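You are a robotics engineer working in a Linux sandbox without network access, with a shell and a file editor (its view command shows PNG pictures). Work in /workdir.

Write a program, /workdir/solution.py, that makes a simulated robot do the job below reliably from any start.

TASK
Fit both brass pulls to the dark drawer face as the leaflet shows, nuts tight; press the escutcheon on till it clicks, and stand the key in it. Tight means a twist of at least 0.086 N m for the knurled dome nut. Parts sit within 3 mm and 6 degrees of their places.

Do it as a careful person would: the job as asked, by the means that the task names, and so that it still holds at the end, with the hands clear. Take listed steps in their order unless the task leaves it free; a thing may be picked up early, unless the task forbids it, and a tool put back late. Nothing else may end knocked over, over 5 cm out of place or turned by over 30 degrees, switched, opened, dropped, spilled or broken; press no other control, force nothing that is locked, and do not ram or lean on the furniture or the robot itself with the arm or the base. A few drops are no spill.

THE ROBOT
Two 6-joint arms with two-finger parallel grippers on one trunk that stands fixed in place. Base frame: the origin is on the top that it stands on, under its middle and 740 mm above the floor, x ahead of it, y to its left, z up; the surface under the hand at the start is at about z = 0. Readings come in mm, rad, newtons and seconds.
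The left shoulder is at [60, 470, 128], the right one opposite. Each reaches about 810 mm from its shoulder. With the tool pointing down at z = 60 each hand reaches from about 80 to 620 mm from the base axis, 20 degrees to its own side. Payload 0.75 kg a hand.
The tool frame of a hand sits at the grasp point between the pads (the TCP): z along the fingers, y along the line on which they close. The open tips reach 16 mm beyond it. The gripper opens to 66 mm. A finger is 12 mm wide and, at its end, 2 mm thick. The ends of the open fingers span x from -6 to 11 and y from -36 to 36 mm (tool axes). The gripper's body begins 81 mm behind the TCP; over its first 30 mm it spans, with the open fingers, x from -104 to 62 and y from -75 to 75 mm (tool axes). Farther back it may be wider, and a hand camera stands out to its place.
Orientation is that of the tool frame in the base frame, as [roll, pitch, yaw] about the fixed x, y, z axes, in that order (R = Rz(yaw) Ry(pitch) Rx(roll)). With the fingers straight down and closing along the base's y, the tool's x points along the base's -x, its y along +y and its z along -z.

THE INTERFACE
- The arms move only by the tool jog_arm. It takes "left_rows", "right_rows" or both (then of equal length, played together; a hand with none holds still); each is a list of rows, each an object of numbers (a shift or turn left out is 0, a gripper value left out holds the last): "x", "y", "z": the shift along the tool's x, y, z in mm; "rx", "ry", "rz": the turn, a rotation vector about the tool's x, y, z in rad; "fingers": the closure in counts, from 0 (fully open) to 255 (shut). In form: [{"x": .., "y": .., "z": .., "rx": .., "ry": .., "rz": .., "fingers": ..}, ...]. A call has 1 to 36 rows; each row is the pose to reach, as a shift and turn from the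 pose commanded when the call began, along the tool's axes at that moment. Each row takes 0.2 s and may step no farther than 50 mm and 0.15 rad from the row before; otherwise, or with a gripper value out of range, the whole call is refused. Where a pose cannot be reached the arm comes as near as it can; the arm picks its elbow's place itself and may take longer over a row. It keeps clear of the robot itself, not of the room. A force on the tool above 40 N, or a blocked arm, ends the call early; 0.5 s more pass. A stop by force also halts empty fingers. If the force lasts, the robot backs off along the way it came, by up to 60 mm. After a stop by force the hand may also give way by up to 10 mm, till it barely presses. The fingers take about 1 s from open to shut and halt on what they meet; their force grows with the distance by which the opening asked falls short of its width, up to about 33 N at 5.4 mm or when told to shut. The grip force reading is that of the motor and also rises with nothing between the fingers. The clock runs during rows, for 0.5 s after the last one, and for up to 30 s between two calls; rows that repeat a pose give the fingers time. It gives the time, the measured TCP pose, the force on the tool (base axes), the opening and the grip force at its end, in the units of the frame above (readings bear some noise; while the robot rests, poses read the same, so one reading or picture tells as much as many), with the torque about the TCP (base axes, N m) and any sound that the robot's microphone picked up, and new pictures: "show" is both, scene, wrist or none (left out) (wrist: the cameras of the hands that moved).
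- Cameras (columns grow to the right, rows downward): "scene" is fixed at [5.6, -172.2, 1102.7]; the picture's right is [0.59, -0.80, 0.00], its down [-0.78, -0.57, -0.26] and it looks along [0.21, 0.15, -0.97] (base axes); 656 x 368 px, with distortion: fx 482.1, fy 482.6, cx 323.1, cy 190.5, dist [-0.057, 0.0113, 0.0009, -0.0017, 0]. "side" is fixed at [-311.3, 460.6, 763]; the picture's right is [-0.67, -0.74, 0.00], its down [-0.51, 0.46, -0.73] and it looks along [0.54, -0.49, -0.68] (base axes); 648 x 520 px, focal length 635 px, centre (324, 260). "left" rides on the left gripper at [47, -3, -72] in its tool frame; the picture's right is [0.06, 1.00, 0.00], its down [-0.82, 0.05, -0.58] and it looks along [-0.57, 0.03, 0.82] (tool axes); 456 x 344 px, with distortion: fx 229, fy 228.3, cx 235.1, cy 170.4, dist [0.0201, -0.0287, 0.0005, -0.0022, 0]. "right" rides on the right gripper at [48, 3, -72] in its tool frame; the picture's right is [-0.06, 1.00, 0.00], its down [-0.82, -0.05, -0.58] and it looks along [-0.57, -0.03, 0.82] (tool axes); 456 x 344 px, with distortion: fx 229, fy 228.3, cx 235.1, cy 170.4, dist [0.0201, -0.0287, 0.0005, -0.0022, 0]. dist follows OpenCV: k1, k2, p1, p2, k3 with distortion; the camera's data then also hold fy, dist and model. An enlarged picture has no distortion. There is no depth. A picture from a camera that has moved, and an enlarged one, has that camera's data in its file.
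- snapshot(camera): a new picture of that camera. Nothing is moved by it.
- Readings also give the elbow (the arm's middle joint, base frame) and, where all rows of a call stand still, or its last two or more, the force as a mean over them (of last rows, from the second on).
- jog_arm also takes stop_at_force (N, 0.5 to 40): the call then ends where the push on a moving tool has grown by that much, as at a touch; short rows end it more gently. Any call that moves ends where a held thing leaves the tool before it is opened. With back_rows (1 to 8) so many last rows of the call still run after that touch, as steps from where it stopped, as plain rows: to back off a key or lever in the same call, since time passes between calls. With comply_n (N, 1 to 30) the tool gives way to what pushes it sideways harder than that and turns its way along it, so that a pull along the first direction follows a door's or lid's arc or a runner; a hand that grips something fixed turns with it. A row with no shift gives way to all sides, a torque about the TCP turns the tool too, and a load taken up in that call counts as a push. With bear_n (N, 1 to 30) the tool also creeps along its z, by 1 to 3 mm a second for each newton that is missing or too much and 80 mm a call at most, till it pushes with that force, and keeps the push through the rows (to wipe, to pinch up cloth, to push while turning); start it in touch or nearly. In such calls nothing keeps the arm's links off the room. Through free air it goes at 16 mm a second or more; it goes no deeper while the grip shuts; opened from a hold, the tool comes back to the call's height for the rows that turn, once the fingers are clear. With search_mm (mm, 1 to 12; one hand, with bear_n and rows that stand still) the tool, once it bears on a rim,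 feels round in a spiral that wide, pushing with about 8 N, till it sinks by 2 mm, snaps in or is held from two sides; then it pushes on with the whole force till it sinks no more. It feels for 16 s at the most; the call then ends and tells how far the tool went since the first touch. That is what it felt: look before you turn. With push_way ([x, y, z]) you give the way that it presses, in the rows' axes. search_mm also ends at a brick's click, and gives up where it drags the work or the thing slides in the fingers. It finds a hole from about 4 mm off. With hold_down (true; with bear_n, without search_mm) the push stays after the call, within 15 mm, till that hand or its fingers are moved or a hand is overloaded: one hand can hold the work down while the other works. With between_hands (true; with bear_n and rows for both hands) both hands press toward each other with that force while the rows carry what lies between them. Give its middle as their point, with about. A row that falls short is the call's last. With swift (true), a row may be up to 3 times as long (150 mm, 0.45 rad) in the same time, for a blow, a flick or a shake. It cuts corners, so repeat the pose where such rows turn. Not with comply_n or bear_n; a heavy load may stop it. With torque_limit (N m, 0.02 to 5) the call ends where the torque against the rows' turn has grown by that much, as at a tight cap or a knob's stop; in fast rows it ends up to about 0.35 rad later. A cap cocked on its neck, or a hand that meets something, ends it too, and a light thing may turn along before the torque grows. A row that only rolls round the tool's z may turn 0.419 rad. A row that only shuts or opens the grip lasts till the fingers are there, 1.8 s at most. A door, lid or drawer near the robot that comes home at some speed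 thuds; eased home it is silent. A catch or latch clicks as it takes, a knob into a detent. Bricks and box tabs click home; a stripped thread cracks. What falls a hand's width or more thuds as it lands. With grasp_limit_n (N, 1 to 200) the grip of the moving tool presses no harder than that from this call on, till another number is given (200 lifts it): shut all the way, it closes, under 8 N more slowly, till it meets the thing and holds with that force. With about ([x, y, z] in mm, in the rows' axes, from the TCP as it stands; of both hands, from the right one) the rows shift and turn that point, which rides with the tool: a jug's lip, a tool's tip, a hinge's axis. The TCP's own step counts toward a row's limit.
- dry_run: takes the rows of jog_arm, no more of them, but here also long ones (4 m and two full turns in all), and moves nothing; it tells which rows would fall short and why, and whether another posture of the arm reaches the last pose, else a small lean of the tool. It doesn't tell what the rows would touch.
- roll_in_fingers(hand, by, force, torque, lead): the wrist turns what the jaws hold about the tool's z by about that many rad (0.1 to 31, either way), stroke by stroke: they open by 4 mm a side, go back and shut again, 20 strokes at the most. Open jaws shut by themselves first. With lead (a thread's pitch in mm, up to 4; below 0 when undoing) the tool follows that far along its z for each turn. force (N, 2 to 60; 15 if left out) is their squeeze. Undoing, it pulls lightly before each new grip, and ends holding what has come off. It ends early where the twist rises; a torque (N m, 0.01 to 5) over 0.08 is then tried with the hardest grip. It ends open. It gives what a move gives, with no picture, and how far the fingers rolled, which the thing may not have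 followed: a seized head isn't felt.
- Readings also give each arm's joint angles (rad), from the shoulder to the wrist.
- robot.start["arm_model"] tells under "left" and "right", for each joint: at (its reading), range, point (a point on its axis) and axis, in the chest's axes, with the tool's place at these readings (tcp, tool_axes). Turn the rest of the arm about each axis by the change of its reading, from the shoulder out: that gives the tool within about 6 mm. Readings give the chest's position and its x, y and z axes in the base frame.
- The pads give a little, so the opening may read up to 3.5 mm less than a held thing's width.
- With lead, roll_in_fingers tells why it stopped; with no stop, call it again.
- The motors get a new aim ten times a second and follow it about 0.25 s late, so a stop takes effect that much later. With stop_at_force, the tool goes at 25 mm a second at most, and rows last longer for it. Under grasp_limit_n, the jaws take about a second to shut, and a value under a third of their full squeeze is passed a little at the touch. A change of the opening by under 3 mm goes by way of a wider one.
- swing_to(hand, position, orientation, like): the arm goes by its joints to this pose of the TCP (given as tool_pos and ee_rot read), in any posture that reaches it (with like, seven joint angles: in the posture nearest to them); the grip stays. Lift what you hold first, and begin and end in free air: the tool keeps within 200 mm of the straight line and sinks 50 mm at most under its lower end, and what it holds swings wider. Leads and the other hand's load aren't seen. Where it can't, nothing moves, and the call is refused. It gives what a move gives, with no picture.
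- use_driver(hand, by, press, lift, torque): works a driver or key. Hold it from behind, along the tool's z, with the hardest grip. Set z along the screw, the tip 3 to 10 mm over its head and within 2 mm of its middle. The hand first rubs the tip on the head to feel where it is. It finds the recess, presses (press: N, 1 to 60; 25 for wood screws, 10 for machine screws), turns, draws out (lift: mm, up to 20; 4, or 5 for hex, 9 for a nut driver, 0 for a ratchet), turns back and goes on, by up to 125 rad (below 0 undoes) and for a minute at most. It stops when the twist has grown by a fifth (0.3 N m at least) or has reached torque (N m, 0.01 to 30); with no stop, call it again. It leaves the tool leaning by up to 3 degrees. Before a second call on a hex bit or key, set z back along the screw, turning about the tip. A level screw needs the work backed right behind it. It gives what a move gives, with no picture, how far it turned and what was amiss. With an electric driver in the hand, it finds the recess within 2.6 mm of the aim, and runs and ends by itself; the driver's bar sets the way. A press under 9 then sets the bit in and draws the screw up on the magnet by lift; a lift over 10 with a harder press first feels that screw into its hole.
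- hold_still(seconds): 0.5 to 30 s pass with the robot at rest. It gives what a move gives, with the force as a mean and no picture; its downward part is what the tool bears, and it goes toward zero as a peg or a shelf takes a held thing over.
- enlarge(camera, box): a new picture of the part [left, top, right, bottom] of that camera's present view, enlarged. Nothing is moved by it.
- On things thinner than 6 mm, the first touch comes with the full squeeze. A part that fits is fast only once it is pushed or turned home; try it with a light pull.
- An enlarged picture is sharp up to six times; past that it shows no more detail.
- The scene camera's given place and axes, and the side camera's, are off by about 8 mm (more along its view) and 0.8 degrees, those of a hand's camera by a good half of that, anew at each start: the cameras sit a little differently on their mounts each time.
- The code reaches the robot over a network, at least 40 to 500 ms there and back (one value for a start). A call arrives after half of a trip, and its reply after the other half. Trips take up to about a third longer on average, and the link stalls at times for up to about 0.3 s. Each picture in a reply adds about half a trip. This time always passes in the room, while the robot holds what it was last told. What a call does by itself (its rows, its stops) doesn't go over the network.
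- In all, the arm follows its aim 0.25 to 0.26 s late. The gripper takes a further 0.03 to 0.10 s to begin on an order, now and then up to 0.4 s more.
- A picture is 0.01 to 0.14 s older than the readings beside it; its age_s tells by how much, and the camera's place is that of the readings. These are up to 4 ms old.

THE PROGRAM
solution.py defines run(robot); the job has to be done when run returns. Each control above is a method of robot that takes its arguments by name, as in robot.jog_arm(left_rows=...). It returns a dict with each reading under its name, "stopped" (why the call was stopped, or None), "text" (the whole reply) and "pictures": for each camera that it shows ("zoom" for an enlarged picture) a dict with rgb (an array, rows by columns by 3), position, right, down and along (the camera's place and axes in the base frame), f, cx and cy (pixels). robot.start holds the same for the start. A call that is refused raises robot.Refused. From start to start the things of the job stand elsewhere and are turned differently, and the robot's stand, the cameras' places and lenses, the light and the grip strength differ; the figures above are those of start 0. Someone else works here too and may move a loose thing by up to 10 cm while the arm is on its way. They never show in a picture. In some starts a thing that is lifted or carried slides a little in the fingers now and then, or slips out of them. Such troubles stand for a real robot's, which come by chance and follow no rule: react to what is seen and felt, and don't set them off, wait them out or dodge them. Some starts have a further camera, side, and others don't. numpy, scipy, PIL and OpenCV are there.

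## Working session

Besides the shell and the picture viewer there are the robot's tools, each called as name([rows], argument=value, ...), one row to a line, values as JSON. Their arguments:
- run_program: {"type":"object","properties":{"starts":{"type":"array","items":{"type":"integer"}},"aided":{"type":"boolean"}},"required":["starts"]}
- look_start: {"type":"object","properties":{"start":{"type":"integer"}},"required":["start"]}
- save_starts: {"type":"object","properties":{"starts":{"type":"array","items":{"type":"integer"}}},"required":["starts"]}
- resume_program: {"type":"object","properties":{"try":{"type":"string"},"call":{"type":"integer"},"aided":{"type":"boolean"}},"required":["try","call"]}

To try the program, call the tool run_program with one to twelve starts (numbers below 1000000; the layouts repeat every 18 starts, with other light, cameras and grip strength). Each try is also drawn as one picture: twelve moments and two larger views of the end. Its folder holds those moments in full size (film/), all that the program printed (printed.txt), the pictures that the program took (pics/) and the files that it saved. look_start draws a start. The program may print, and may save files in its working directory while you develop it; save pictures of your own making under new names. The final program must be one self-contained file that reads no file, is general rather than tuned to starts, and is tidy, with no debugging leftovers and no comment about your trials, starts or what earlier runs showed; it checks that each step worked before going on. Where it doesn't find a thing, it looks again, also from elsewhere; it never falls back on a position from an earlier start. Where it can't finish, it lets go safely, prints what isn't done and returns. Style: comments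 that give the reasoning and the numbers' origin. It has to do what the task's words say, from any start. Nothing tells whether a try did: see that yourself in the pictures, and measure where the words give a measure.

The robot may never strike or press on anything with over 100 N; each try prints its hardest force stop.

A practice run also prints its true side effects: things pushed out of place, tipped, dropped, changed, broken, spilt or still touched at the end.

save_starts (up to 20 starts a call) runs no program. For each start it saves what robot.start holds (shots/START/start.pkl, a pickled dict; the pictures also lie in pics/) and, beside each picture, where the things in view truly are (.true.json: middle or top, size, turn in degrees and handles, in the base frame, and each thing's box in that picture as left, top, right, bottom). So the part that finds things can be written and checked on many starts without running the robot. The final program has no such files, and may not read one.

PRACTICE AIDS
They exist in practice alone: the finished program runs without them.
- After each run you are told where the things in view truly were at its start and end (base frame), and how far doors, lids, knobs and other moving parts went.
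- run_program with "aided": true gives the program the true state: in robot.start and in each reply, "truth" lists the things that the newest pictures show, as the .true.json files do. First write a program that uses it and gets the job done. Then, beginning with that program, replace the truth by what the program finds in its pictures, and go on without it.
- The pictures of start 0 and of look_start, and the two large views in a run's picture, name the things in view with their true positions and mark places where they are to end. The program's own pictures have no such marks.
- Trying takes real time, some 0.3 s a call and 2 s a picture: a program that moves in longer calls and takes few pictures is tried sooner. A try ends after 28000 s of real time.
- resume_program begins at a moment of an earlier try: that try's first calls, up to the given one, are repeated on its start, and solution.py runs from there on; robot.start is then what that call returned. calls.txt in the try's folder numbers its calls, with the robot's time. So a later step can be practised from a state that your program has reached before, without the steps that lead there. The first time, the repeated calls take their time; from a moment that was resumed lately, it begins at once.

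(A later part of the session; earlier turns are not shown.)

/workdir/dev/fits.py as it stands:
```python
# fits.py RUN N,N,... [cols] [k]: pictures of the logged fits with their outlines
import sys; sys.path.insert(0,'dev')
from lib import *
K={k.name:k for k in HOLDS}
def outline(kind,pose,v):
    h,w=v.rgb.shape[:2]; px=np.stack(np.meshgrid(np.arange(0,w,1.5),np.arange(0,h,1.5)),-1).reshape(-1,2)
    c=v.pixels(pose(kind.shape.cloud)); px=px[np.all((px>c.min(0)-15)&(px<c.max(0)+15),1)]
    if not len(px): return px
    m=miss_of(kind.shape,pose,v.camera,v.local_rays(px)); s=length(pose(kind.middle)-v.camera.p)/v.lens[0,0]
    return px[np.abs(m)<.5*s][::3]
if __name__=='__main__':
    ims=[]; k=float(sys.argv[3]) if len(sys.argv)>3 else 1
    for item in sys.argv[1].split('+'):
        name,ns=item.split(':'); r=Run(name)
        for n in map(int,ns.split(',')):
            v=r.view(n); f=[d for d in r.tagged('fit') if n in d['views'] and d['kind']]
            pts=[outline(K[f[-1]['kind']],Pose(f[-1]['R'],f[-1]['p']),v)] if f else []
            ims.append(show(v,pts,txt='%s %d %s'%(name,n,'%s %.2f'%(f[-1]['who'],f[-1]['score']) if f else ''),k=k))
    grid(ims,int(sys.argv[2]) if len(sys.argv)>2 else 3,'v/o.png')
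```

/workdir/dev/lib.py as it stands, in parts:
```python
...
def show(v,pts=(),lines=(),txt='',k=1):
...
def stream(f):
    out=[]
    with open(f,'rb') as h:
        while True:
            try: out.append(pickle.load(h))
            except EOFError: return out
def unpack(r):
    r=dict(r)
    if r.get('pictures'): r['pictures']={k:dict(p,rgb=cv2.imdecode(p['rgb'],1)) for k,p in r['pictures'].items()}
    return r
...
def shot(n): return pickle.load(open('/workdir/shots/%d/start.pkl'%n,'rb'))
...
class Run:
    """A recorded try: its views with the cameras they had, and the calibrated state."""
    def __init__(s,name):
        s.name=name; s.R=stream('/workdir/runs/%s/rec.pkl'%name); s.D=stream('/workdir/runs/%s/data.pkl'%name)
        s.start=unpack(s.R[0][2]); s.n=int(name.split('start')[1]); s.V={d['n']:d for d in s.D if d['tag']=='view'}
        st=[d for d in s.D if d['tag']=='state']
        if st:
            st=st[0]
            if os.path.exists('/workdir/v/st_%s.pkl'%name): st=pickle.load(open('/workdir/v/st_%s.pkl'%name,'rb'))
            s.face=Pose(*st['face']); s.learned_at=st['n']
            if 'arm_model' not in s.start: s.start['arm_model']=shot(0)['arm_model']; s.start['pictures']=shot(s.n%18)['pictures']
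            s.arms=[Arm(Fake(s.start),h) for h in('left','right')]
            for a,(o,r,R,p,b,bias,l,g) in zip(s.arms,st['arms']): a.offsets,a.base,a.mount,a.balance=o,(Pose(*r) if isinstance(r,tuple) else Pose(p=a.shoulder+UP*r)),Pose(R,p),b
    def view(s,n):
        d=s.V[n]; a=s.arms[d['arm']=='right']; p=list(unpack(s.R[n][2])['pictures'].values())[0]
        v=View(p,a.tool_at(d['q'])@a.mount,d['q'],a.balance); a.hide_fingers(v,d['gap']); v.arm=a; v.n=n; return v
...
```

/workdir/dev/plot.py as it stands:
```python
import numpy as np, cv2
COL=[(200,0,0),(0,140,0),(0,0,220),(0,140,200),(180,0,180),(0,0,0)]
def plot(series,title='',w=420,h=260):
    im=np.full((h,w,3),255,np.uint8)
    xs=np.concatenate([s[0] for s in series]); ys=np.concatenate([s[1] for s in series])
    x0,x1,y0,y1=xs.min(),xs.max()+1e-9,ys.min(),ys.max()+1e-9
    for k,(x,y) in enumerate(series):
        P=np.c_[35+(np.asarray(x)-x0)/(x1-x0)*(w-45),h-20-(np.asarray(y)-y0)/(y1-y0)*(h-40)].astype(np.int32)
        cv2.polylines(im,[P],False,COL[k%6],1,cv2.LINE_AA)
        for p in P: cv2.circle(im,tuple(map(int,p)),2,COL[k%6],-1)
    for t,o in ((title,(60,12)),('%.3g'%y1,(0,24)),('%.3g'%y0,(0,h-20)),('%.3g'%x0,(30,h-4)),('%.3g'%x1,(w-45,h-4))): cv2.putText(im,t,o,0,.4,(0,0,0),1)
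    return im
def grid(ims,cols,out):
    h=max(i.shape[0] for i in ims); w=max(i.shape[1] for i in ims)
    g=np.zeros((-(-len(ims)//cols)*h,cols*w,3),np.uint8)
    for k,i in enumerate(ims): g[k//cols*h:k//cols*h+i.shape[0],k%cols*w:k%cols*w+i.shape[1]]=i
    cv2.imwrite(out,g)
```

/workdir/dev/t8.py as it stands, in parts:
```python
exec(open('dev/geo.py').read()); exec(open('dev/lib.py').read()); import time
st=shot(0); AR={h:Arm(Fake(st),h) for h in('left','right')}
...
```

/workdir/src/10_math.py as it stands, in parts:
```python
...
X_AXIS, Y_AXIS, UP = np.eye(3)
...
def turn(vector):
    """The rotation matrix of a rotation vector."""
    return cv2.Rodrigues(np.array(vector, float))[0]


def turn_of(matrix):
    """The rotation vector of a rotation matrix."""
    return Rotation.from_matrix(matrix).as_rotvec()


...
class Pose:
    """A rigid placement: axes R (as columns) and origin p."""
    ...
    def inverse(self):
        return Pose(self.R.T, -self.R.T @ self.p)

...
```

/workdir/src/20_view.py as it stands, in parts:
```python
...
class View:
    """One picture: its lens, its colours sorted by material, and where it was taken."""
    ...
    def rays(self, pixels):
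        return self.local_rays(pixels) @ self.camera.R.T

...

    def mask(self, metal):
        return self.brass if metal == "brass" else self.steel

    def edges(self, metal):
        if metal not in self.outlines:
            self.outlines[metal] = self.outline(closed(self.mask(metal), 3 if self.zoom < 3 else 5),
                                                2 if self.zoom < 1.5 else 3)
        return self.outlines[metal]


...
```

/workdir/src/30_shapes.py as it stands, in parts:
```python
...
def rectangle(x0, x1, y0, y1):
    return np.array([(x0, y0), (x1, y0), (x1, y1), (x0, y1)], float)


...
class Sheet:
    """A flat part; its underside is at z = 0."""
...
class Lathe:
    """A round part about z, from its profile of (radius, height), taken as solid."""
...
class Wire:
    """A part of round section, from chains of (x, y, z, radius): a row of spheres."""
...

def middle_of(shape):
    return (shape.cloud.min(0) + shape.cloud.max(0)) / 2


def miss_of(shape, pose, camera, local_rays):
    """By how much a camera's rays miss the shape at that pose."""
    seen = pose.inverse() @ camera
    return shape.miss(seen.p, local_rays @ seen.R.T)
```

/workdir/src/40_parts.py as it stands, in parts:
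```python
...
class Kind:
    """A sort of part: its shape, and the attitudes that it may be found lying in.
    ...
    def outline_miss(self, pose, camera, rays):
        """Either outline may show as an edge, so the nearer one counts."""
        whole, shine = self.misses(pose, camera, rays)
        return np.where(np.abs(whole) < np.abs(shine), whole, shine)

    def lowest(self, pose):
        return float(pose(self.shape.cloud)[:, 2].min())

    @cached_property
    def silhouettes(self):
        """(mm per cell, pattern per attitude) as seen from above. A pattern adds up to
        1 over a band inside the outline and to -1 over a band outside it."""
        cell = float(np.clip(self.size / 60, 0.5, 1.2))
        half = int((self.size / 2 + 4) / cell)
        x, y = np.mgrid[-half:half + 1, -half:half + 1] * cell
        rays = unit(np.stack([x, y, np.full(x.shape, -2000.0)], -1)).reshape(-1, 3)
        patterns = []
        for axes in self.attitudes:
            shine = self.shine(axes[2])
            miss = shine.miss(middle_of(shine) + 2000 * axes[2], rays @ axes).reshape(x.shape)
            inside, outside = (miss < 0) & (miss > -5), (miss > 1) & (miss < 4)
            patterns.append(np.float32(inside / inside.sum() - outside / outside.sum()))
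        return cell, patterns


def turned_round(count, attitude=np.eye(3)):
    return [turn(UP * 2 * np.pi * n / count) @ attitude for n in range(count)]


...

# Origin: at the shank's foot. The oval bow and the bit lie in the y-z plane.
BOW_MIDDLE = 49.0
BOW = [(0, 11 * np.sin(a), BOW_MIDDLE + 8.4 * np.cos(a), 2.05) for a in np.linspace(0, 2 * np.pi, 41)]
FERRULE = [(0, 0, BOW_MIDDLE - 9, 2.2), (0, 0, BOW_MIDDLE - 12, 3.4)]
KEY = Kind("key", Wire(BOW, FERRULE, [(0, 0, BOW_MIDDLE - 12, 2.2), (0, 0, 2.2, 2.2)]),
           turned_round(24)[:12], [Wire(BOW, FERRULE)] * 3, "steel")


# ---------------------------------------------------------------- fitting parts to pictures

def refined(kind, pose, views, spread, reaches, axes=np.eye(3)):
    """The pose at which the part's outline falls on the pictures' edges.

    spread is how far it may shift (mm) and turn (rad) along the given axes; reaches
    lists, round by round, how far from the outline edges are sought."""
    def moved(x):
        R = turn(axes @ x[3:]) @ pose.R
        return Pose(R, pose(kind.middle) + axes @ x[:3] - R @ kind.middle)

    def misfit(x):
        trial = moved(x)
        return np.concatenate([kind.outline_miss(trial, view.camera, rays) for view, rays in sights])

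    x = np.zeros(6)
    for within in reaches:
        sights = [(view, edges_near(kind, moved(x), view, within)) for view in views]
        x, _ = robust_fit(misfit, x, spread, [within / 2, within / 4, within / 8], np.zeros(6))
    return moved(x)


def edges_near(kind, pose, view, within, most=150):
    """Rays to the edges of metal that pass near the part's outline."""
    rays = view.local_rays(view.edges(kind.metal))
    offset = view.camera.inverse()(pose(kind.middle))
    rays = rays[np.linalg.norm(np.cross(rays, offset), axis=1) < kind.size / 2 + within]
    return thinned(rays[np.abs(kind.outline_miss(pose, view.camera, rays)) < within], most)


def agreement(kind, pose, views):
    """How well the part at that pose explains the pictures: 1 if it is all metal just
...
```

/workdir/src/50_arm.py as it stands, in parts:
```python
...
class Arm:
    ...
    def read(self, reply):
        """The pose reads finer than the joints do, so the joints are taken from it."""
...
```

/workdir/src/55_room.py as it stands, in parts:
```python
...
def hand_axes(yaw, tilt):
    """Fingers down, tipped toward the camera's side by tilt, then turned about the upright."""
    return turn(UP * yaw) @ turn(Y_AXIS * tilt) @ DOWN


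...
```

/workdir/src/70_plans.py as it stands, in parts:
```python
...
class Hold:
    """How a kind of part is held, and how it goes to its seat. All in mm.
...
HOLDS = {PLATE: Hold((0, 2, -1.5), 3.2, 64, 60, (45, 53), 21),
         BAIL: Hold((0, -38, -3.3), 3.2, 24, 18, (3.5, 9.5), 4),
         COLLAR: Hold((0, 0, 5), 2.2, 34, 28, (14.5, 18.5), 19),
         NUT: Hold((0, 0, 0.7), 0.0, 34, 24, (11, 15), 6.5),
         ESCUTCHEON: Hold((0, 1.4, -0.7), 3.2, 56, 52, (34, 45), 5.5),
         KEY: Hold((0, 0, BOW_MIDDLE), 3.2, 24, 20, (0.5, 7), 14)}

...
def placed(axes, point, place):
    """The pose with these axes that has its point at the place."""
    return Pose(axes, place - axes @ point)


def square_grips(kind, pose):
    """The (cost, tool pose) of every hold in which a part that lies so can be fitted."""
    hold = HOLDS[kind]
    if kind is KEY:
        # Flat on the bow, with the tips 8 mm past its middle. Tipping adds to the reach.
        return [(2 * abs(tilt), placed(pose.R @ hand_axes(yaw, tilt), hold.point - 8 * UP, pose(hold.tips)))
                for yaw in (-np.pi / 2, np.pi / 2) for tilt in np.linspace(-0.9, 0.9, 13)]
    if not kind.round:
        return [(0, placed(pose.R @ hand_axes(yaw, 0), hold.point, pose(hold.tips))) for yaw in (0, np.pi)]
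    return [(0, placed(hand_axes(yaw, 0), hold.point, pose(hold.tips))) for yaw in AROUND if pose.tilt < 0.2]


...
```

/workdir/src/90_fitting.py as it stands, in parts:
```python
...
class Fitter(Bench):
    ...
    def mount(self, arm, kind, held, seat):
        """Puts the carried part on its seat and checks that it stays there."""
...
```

View /workdir/v/o.png

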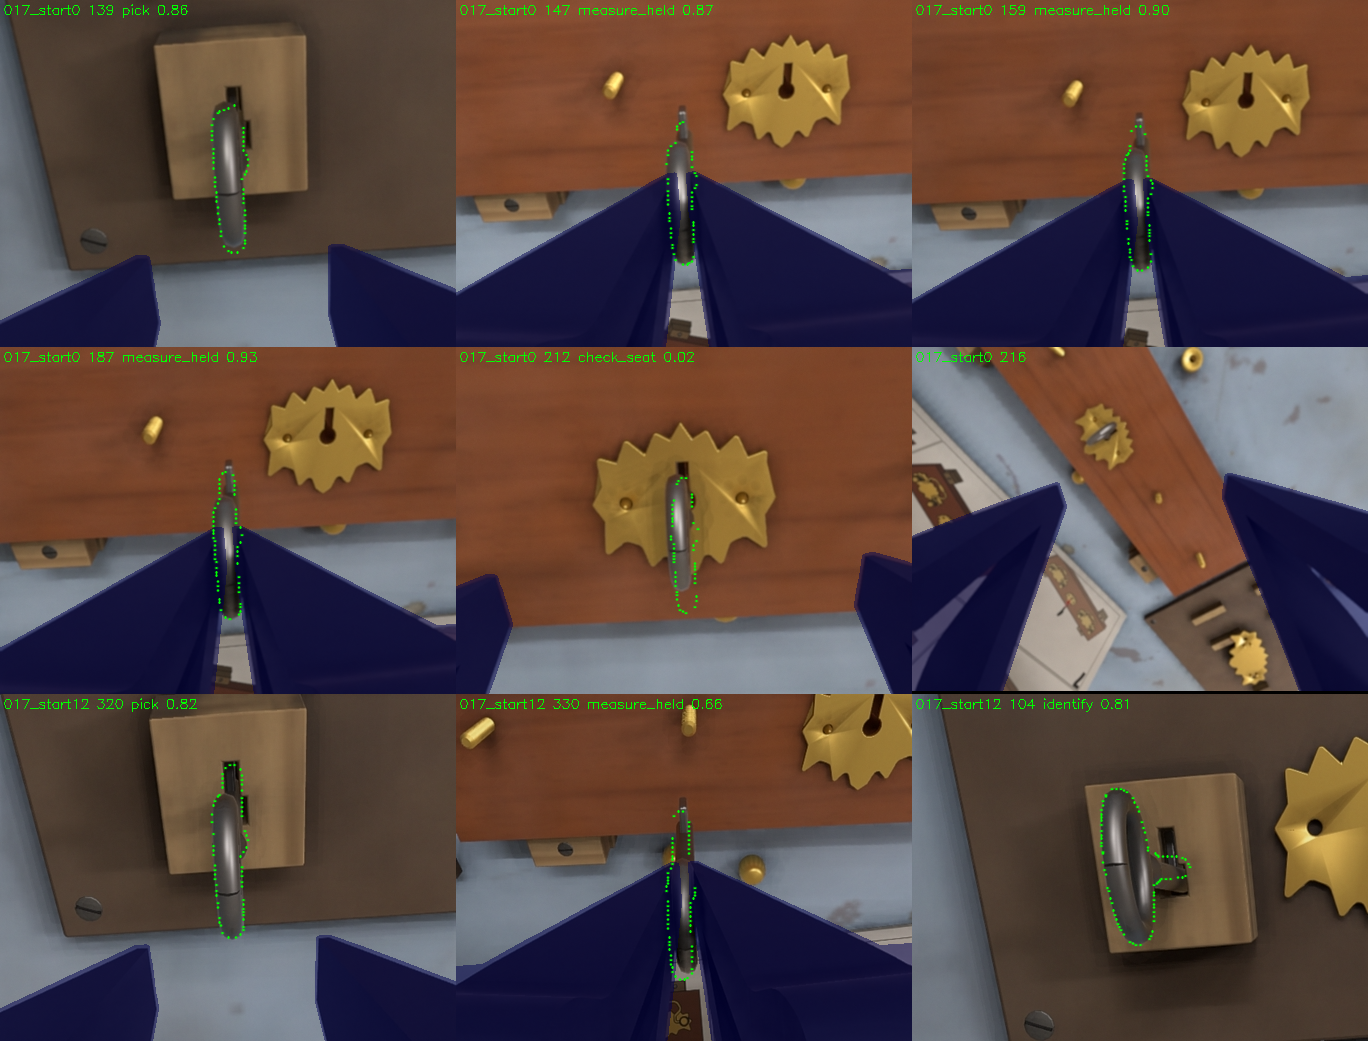

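```bash
cd /workdir && python - <<'E'
p='dev/lib.py'; s=open(p).read()
s=s.replace("if 'arm_model' not in s.start: s.start['arm_model']=shot(0)['arm_model']; s.start['pictures']=shot(s.n%18)['pictures']",
"if 'left' not in (s.start.get('pictures') or {}): s.start=unpack(stream(sorted(glob.glob('/workdir/runs/*_start%d/rec.pkl'%s.n))[0])[0][2]) if s.n>19 else shot(s.n)")
open(p,'w').write(s)
E
N=$(grep SHOT runs/018_start12/log.txt | sed 's/\[\([0-9]*\) .*/\1/' | tr '\n' ',' | sed 's/,$//'); python dev/fits.py 018_start12:$N 4 0.75; head -c 600 runs/018_start12/calls.txt; grep -n -i "stop" runs/018_start12/calls.txt | head
```

```text
1 1.2 s swing_to
2 4.0 s jog_arm
3 4.8 s swing_to
4 9.2 s jog_arm
5 10.2 s jog_arm
6 11.8 s jog_arm
7 11.9 s snapshot
8 14.1 s jog_arm
9 14.2 s snapshot
10 16.9 s jog_arm
11 16.9 s snapshot
12 19.7 s jog_arm
13 19.8 s snapshot
14 22.1 s jog_arm
15 22.2 s snapshot
16 24.3 s jog_arm
17 24.4 s snapshot
18 26.3 s jog_arm
19 26.4 s snapshot
20 32.0 s jog_arm
21 32.0 s snapshot
22 33.6 s jog_arm
23 34.6 s jog_arm
24 36.2 s jog_arm
25 36.3 s snapshot
26 38.5 s jog_arm
27 38.5 s snapshot
28 41.5 s jog_arm
29 41.6 s snapshot
30 44.3 s jog_arm
31 44.3 s snapshot
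32 46.7 s jog_arm
33 46.8 s snapshot
34 4
```

View /workdir/v/o.png

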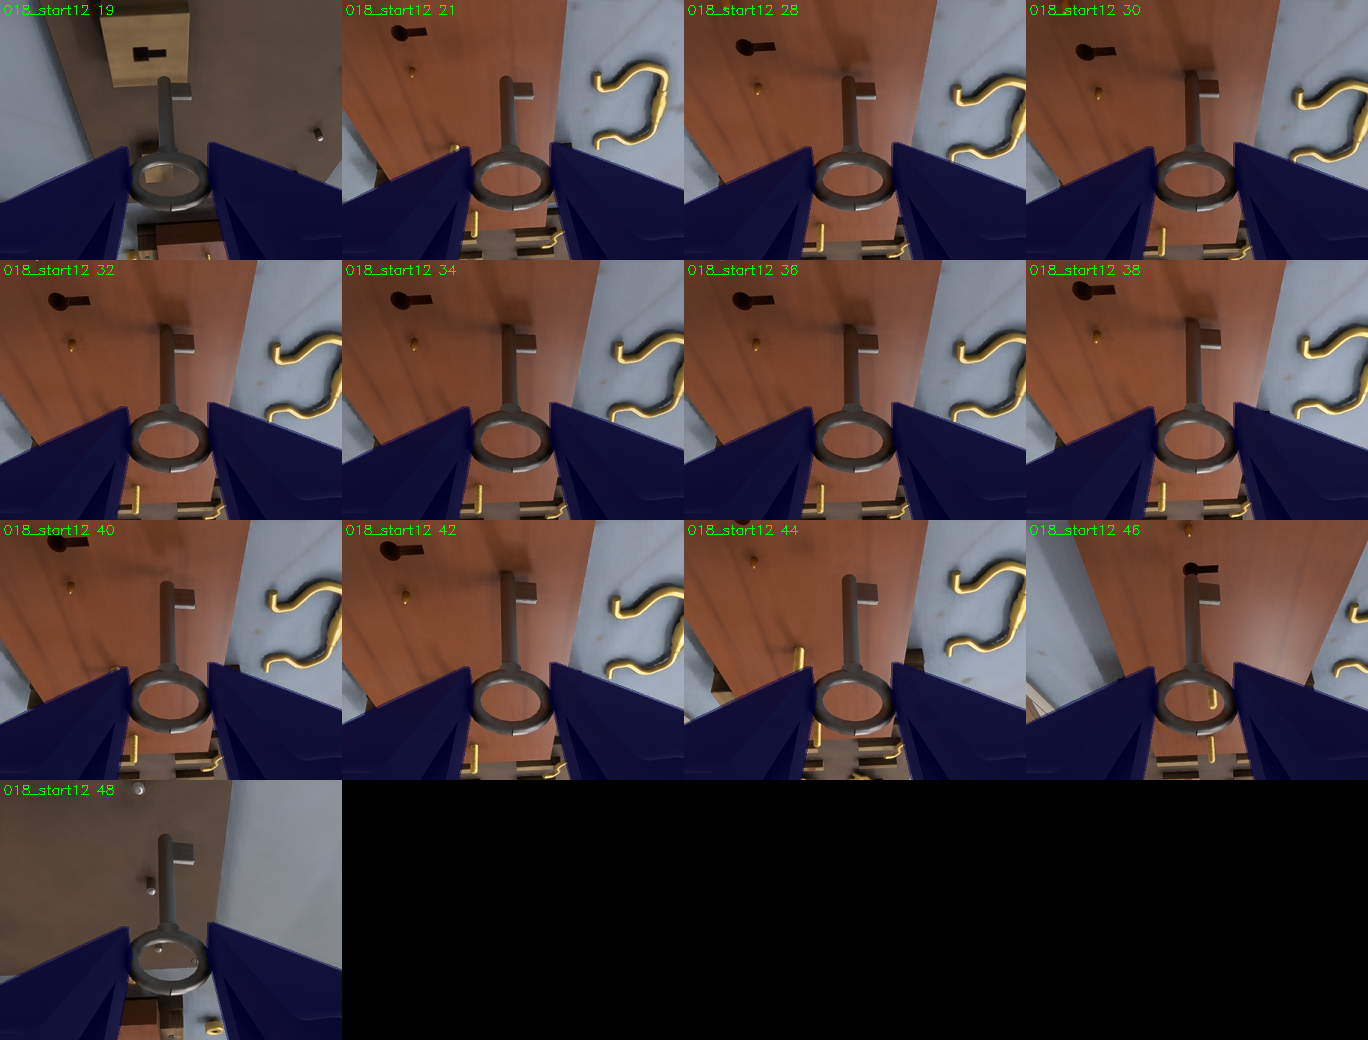

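```bash
cd /workdir && cat > dev/k2.py <<'E'
import sys; sys.path.insert(0,'dev')
from lib import *
from fits import outline
r=Run('018_start12'); ims=[]
for n in (21,44):
    v=r.view(n); R,G,B=cv2.split(cv2.GaussianBlur(v.rgb,(0,0),.8)*np.float32(v.arm.balance)); top=np.maximum(np.maximum(R,G),B)
    red=(R-G)/(top+15)
    crop=lambda a:cv2.resize(a[80:290,150:300],None,fx=3,fy=3,interpolation=cv2.INTER_CUBIC)
    ims+=[crop(np.clip(v.rgb*1.5,0,255).astype(np.uint8)[:,:,::-1]),crop(cv2.applyColorMap(np.clip(red*510,0,255).astype(np.uint8),cv2.COLORMAP_JET)),crop(cv2.applyColorMap(np.clip(v.warm*400,0,255).astype(np.uint8),cv2.COLORMAP_JET))]
    print(np.round(red[120,205:262:3],2)); print(np.round(v.warm[120,205:262:3],2))
grid(ims,3,'v/o.png')
E
python dev/k2.py
```

```text
[0.34 0.33 0.37 0.35 0.35 0.31 0.23 0.15 0.24 0.3  0.3  0.29 0.3  0.3  0.3  0.28 0.26 0.27 0.29]
[0.5  0.48 0.56 0.54 0.53 0.45 0.3  0.19 0.35 0.44 0.44 0.43 0.44 0.42 0.43 0.41 0.34 0.36 0.41]
[0.35 0.34 0.34 0.32 0.3  0.27 0.18 0.09 0.06 0.23 0.31 0.31 0.3  0.29 0.28 0.29 0.29 0.29 0.29]
[0.5  0.48 0.5  0.48 0.45 0.38 0.25 0.11 0.05 0.31 0.42 0.41 0.4  0.39 0.39 0.4  0.4  0.4  0.39]
```

View /workdir/v/o.png

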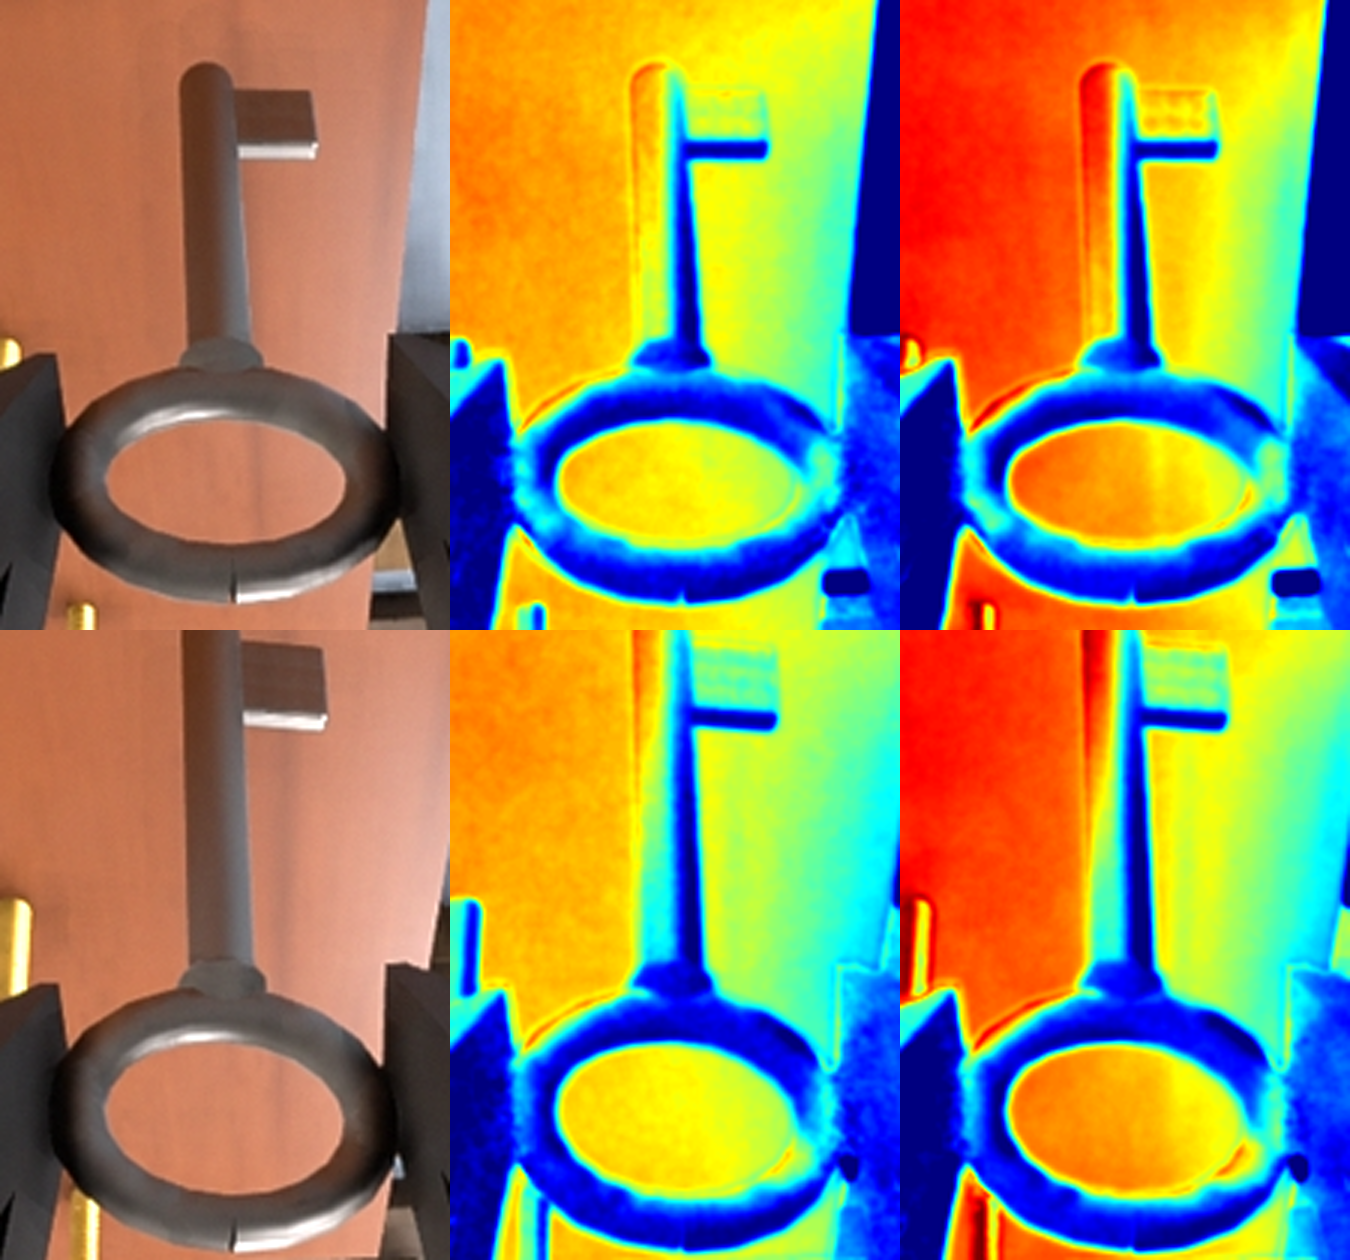

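```bash
cd /workdir && sed -n 60,125p src/10_math.py && cat > dev/k3.py <<'E'
import sys; sys.path.insert(0,'dev')
from lib import *
from fits import outline
r=Run('018_start12'); ims=[]
def dim(v):
    size=2*int(6*v.zoom)+1
    back=cv2.morphologyEx(v.light,cv2.MORPH_CLOSE,cv2.getStructuringElement(cv2.MORPH_ELLIPSE,(2*size+1,)*2))
    return v.steel|(v.light<0.78*back)
View.mask=lambda s,m:dim(s)
def model(p):
    mid,a,b,rw,rs,y1,z0,z1,th,zf,rf=p
    bow=[(0,a*np.sin(t),mid+b*np.cos(t),rw) for t in np.linspace(0,2*np.pi,41)]
    class S:
        parts=[Wire(bow),Lathe([(0,0),(rs,0),(rs,zf-1.5),(rf,zf-1),(rf,zf+1),(rs,zf+1.5),(rs,mid-b),(0,mid-b)])]
        cloud=np.r_[parts[0].cloud,parts[1].cloud]
        def miss(s,o,rays):
            x=np.linspace(-th/2,th/2,5); t=(x-o[0])/rays[:,:1]; Y=o[1]+t*rays[:,1:2]; Z=o[2]+t*rays[:,2:]
            d=np.maximum(np.maximum(-y1-Y,Y),np.maximum(z0-Z,Z-z1)*.7).min(1)
            return np.min([q.miss(o,rays) for q in s.parts]+[d],0)
    return Kind('key',S(),[],metal='dim')
p0=np.array([49,11,8.4,2.05,2.2,9.3,1.5,8.5,2.2,37,3.4])
V=[r.view(n) for n in (21,44)]
tool=lambda v:v.camera@v.arm.mount.inverse()
R=r.face.R@hand_axes(np.pi,-.45); held=Pose(R.T@r.face.R,(20.2,.6,54.3))
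k=model(p0); poses=[refined(k,tool(v)@held,[v],[2.5,1,1.5,.05,.05,.05],[4,2,1,.7],tool(v).R) for v in V]
for v,P in zip(V,poses): print((tool(v).inverse()@P).p,turn_of((tool(v).inverse()@P).R@held.R.T)*57.3,agreement(k,P,[v]))
E=[edges_near(k,P,v,1.5,400) for v,P in zip(V,poses)]
from scipy.optimize import least_squares
def mv(P,x): return Pose(turn(x[3:]/50)@P.R,P.p+x[:3])
def res(x):
    k=model(p0+x[:11]); return np.concatenate([miss_of(k.shape,mv(P,x[11+6*i:17+6*i]),v.camera,e) for i,(v,P,e) in enumerate(zip(V,poses,E))]+[x[:11]*np.r_[3,1,.3,.1,.1,.1,.1,.1,.1,.1,.1],x[11:]*.1])
s=least_squares(res,np.zeros(23),loss='soft_l1',f_scale=.15,diff_step=None,x_scale=1,jac=lambda x:np.array([(res(x+.08*e)-res(x-.08*e))/.16 for e in np.eye(23)]).T,max_nfev=15)
print(p0+s.x[:11],s.x[11:],np.std(s.fun))
k=model(p0+s.x[:11])
for i,(v,P) in enumerate(zip(V,poses)):
    P=mv(P,s.x[11+6*i:17+6*i]); print((tool(v).inverse()@P).p)
    ims.append(show(v,[outline(k,P,v),v.edges('dim')[::3]],k=3)[200:900,400:950])
grid(ims,2,'v/o.png')
E
python dev/k3.py
```

```text
    return turn(unit(np.cross(a, b)) * angle_between(a, b))


def orthonormal(matrix):
    u, _, v = np.linalg.svd(matrix)
    return u @ v


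class Pose:
    """A rigid placement: axes R (as columns) and origin p."""

    def __init__(self, R=None, p=(0, 0, 0)):
        self.R = np.eye(3) if R is None else np.array(R, float)
        self.p = np.array(p, float)

    def __matmul__(self, other):
        return Pose(self.R @ other.R, self.R @ other.p + self.p)

    def __call__(self, points):
        return np.asarray(points, float) @ self.R.T + self.p

    def inverse(self):
        return Pose(self.R.T, -self.R.T @ self.p)

    def moved(self, shift=(0, 0, 0), rotation=(0, 0, 0)):
        """Shifted, and turned about its own origin, along the outer axes."""
        return Pose(turn(rotation) @ self.R, self.p + shift)

    def raised(self, height):
        return self.moved(UP * height)

    @property
    def yaw(self):
        return float(np.arctan2(self.R[1, 0], self.R[0, 0]))

    @property
    def tilt(self):
        return angle_between(self.R[:, 2], UP)


def level(x, y, z, yaw=0.0):
    return Pose(turn(UP * yaw), (x, y, z))


def robust_fit(misfit, start, spread, scales, centre=None):
    """Gauss-Newton fit that gives stray measurements little say (Cauchy weights).

    misfit(x) gives one number per measurement; spread is how far each unknown is
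    expected to lie from centre; scales lists, round by round, the misfit that
    still counts as good. Returns the unknowns and the last misfits."""
    x = np.array(start, float)
    spread = np.asarray(spread, float)
    centre = x.copy() if centre is None else centre
    for scale in scales:
        r = misfit(x)
        steps = np.minimum(spread * 0.01, 0.05)
        slope = np.array([(misfit(x + step * e) - r) / step
                          for step, e in zip(steps, np.eye(len(x)))]).T
        # Neighbouring outline points share their errors; ten count as one.
        weight = 0.1 / (scale ** 2 + r ** 2)
        normal = slope.T @ (slope * weight[:, None]) + np.diag(spread ** -2)
        x -= np.linalg.solve(normal, slope.T @ (weight * r) + (x - centre) / spread ** 2)
    return x, misfit(x)
[19.1  -0.9  55.78] [ 3.1  -2.74  4.36] 0.8581858666354154
[23.17  0.49 52.8 ] [0.88 3.01 2.96] 0.7949175055928411
[48.99 10.71  8.65  2.01  2.48  9.72  2.2   9.87  2.08 38.86  3.34] [ 0.13  1.94  1.49  3.87 -0.1  -0.29  0.63 -2.47  0.96 -0.71 -0.83 -5.94] 0.19277049496714066
[16.73 -1.05 55.21]
[24.97 -0.03 50.83]
```

View /workdir/v/o.png

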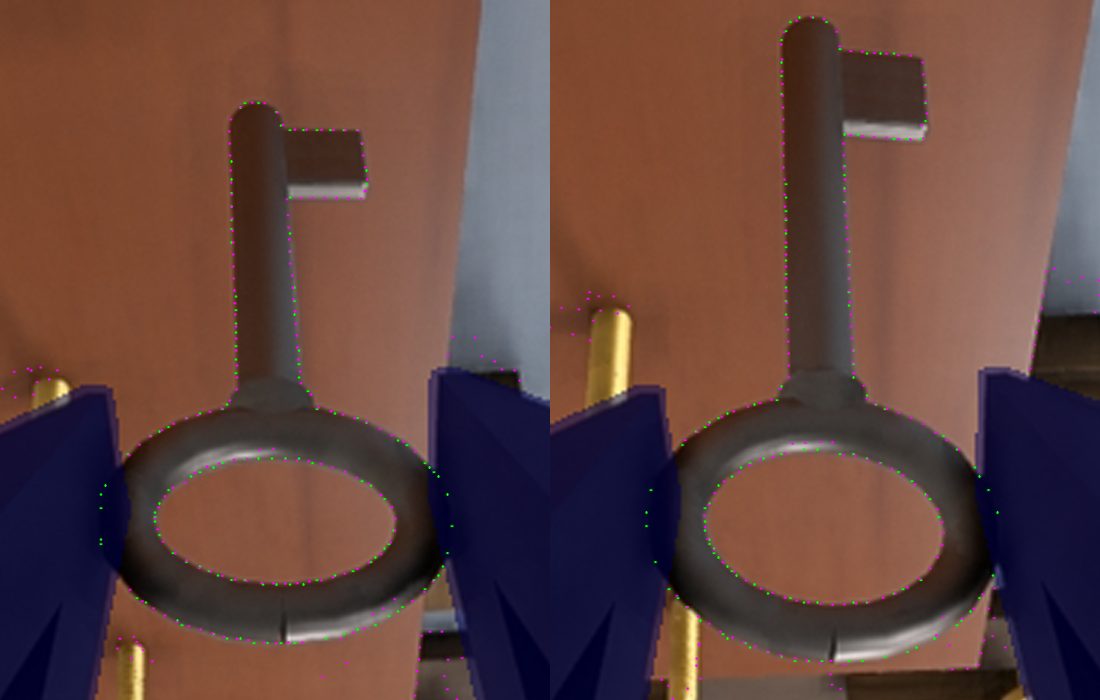

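```bash
cd /workdir && python - <<'E'
def sub(p,a,b):
    s=open(p).read(); assert s.count(a)==1,(p,a,s.count(a)); open(p,'w').write(s.replace(a,b))
sub('src/30_shapes.py','''def middle_of(shape):''','''class Joined:
    """A part made up of several shapes, each with its pose in the part."""

    def __init__(self, *pieces):
        self.pieces = pieces
        self.cloud = np.concatenate([pose(shape.cloud) for shape, pose in pieces])

    def miss(self, origin, rays):
        return np.min([miss_of(shape, pose, Pose(p=origin), rays) for shape, pose in self.pieces], axis=0)


def middle_of(shape):''')
s=open('src/40_parts.py').read(); a=s.index('# Origin: at the shank'); b=s.index('# ---------------------------------------------------------------- fitting parts')
s=s[:a]+'''# Origin: at the shank's foot. The oval bow and the bit lie in the y-z plane.
BOW_MIDDLE = 49.0
BOW = [(0, 10.8 * np.sin(a), BOW_MIDDLE + 8.65 * np.cos(a), 2.0) for a in np.linspace(0, 2 * np.pi, 41)]
SHANK = Lathe([(0, 0), (2.5, 0), (2.5, 20), (2.5, 37.3), (3.3, 37.9), (3.3, 40), (0, 40)])
BIT = Sheet(rectangle(-9.9, -2.2, -9.7, 0), [], 2.0), Pose(turn(Y_AXIS * np.pi / 2), (-1, 0, 0))
KEY_SHAPE = Joined((Wire(BOW), Pose()), (SHANK, Pose()), BIT)
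KEY = Kind("key", KEY_SHAPE, turned_round(24)[:12], [Wire(BOW, [(0, 0, 40, 2.2), (0, 0, 38.9, 3.3)])] * 3, "steel")
WHOLE_KEY = Kind("key", KEY_SHAPE, [], metal="dim")     # as it shows against a plain ground


'''+s[b:]
open('src/40_parts.py','w').write(s)
sub('src/20_view.py','''    def mask(self, metal):
        return self.brass if metal == "brass" else self.steel
''','''    @cached_property
    def dim(self):
        """Steel, and also where it mirrors the ground: in its hue, but half as bright."""
        ground = cv2.morphologyEx(self.light, cv2.MORPH_CLOSE, np.ones((2 * int(10 * self.zoom) + 1,) * 2))
        return self.steel | (self.light < 0.78 * ground)

    def mask(self, metal):
        return getattr(self, metal)
''')
sub('src/70_plans.py','KEY: Hold((0, 0, BOW_MIDDLE), 3.2, 24, 20, (0.5, 7), 14)}','KEY: Hold((0, 0, BOW_MIDDLE), 3.2, 44, 40, (21, 28), 19.6)}')
sub('src/70_plans.py','''        # Flat on the bow, with the tips 8 mm past its middle. Tipping adds to the reach.
        return [(2 * abs(tilt), placed(pose.R @ hand_axes(yaw, tilt), hold.point - 8 * UP, pose(hold.tips)))
                for yaw in (-np.pi / 2, np.pi / 2) for tilt in np.linspace(-0.9, 0.9, 13)]''','''        # Across the bow, with the tips 6 mm past its middle, so that the camera has the
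        # key's whole outline. Tipping the hand adds to the reach.
        return [(4 * abs(tilt), placed(pose.R @ hand_axes(yaw, tilt), hold.point - 6 * UP, pose(hold.tips)))
                for yaw in (0, np.pi) for tilt in (0, -0.2, -0.35, -0.45, -0.55, -0.65)]''')
E
cat > dev/k4.py <<'E'
import sys; sys.path.insert(0,'dev')
from lib import *
from fits import outline
import time
r=Run('018_start12'); ims=[]
R=r.face.R@hand_axes(np.pi,-.45); held=Pose(R.T@r.face.R,(20.2,.6,54.3))
for n in (19,21,28,30,32,34,36,38,40,42,44,46,48):
    v=r.view(n); T=v.camera@v.arm.mount.inverse(); t=time.time()
    P=T@held
    for _ in range(2): P=refined(WHOLE_KEY,P,[v],[2.5,1,1.5,.06,.1,.06],[5,3,2,1,.7],T.R)
    h=T.inverse()@P; print(n,h.p,h((0,0,49)),turn_of(h.R@held.R.T)*57.3,'%.2f'%agreement(WHOLE_KEY,P,[v]),'low %.1f'%WHOLE_KEY.lowest(P),'%.1fs'%(time.time()-t))
    ims.append(show(v,[outline(WHOLE_KEY,P,v)])[30:310,130:330])
grid(ims,7,'v/o.png')
E
python dev/k4.py
```

```text
19 [16.62 -0.95 55.2 ] [ 0.95 -0.    8.78] [ 3.14 -7.18  4.74] 0.78 low 46.7 0.9s
21 [16.7  -1.02 55.43] [0.9  0.01 9.05] [ 3.2  -7.03  4.63] 0.99 low 55.9 0.8s
28 [16.75 -0.89 55.34] [ 0.96 -0.01  8.96] [ 3.13 -7.03  4.89] 0.96 low 38.1 0.8s
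30 [20.9  -0.24 55.41] [-0.49 -0.1  11.32] [2.34 0.09 4.45] 0.90 low 34.4 0.8s
32 [20.21  0.19 53.92] [ 0.78 -0.    8.94] [ 2.6  -2.4   6.23] 0.95 low 36.0 1.0s
34 [20.19  0.18 53.89] [ 0.8  -0.01  8.89] [ 2.55 -2.46  6.1 ] 0.95 low 35.9 0.8s
36 [20.19  0.18 53.89] [ 0.8  -0.01  8.88] [ 2.58 -2.46  6.21] 0.95 low 36.0 0.9s
38 [22.44  0.43 52.91] [ 0.63 -0.02  9.04] [2.95 0.69 7.21] 0.95 low 35.9 0.8s
40 [22.4   0.4  53.07] [ 0.5  -0.05  9.24] [2.91 0.8  7.1 ] 0.99 low 42.6 0.8s
42 [25.3   0.23 51.32] [ 0.21 -0.08  9.23] [3.96 5.03 8.11] 0.95 low 35.1 0.9s
44 [24.86 -0.   51.47] [ 0.28 -0.06  9.08] [4.41 4.31 8.47] 0.92 low 51.7 0.8s
46 [24.84  0.03 51.53] [ 0.24 -0.05  9.15] [4.39 4.35 8.47] 0.87 low 48.2 0.9s
48 [24.92 -0.03 51.52] [ 0.42 -0.11  9.08] [4.22 4.21 8.17] 0.72 low 22.7 0.9s
```

```bash
cd /workdir && cat > dev/ed.py <<'E'
def sub(p,a,b):
    p='/workdir/src/'+p; s=open(p).read(); assert s.count(a)==1,(p,a[:60],s.count(a)); open(p,'w').write(s.replace(a,b))
def between(p,a,b,new):
    p='/workdir/src/'+p; s=open(p).read(); assert s.count(a)==1,(p,a,s.count(a)); i=s.index(a); j=s.index(b,i) if b else len(s); open(p,'w').write(s[:i]+new+s[j:])
E
python - <<'E'
import sys; sys.path.insert(0,'dev')
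from ed import *
between('40_parts.py','def refined(','    def misfit(x):','''def refined(kind, pose, views, spread, reaches, axes=np.eye(3), pivot=None):
    """The pose at which the part's outline falls on the pictures' edges.

    spread is how far it may shift (mm) and turn (rad) along the given axes, about its
    middle or the pivot; reaches lists, round by round, how far off edges are sought."""
    pivot = kind.middle if pivot is None else pivot

    def moved(x):
        R = turn(axes @ x[3:]) @ pose.R
        return Pose(R, pose(pivot) + axes @ x[:3] - R @ pivot)

''')
s=open('dev/k4.py').read()
s=s.replace("for _ in range(2): P=refined(WHOLE_KEY,P,[v],[2.5,1,1.5,.06,.1,.06],[5,3,2,1,.7],T.R)","P=refined(WHOLE_KEY,P,[v],[2,.7,1.5,.06,.15,.08],[6,4,3,2,1,1,.7],T.R,HOLDS[KEY].tips)")
open('dev/k4.py','w').write(s)
E
python dev/k4.py
```

```text
19 [24.46 -0.49 52.79] [-0.79 -0.23 10.8 ] [1.38 5.23 1.9 ] 0.49 low 45.6 0.4s
21 [16.6  -1.03 55.76] [ 0.67 -0.01  9.43] [ 3.06 -6.85  4.3 ] 0.99 low 55.6 0.4s
28 [17.26 -0.91 55.79] [ 0.49 -0.01  9.76] [ 3.06 -5.81  4.53] 0.93 low 37.6 0.7s
30 [20.85 -0.26 55.27] [-0.31 -0.05 11.08] [ 1.97 -0.2   3.55] 0.91 low 34.5 0.7s
32 [20.11  0.18 54.22] [ 0.55 -0.01  9.29] [ 2.44 -2.24  5.87] 0.95 low 35.7 0.7s
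34 [20.1   0.18 54.17] [ 0.6  -0.02  9.21] [ 2.39 -2.32  5.76] 0.95 low 35.7 0.6s
36 [20.07  0.17 54.22] [ 0.56 -0.02  9.27] [ 2.38 -2.3   5.71] 0.95 low 35.7 0.6s
38 [22.35  0.42 53.15] [ 0.44 -0.03  9.33] [2.72 0.82 6.72] 0.95 low 35.7 0.6s
40 [22.33  0.38 53.25] [ 0.35 -0.03  9.46] [2.71 0.9  6.59] 0.99 low 42.5 0.6s
42 [25.21  0.22 51.49] [ 0.09 -0.07  9.42] [3.59 5.07 7.37] 0.95 low 35.0 0.7s
44 [24.74 -0.02 51.75] [ 0.06 -0.07  9.42] [4.02 4.46 7.69] 0.92 low 51.5 0.6s
46 [24.72  0.03 51.81] [ 0.04 -0.05  9.47] [3.97 4.46 7.66] 0.87 low 48.0 0.7s
48 [24.82 -0.05 51.79] [ 0.16 -0.1   9.45] [3.83 4.43 7.33] 0.69 low 22.5 0.7s
```

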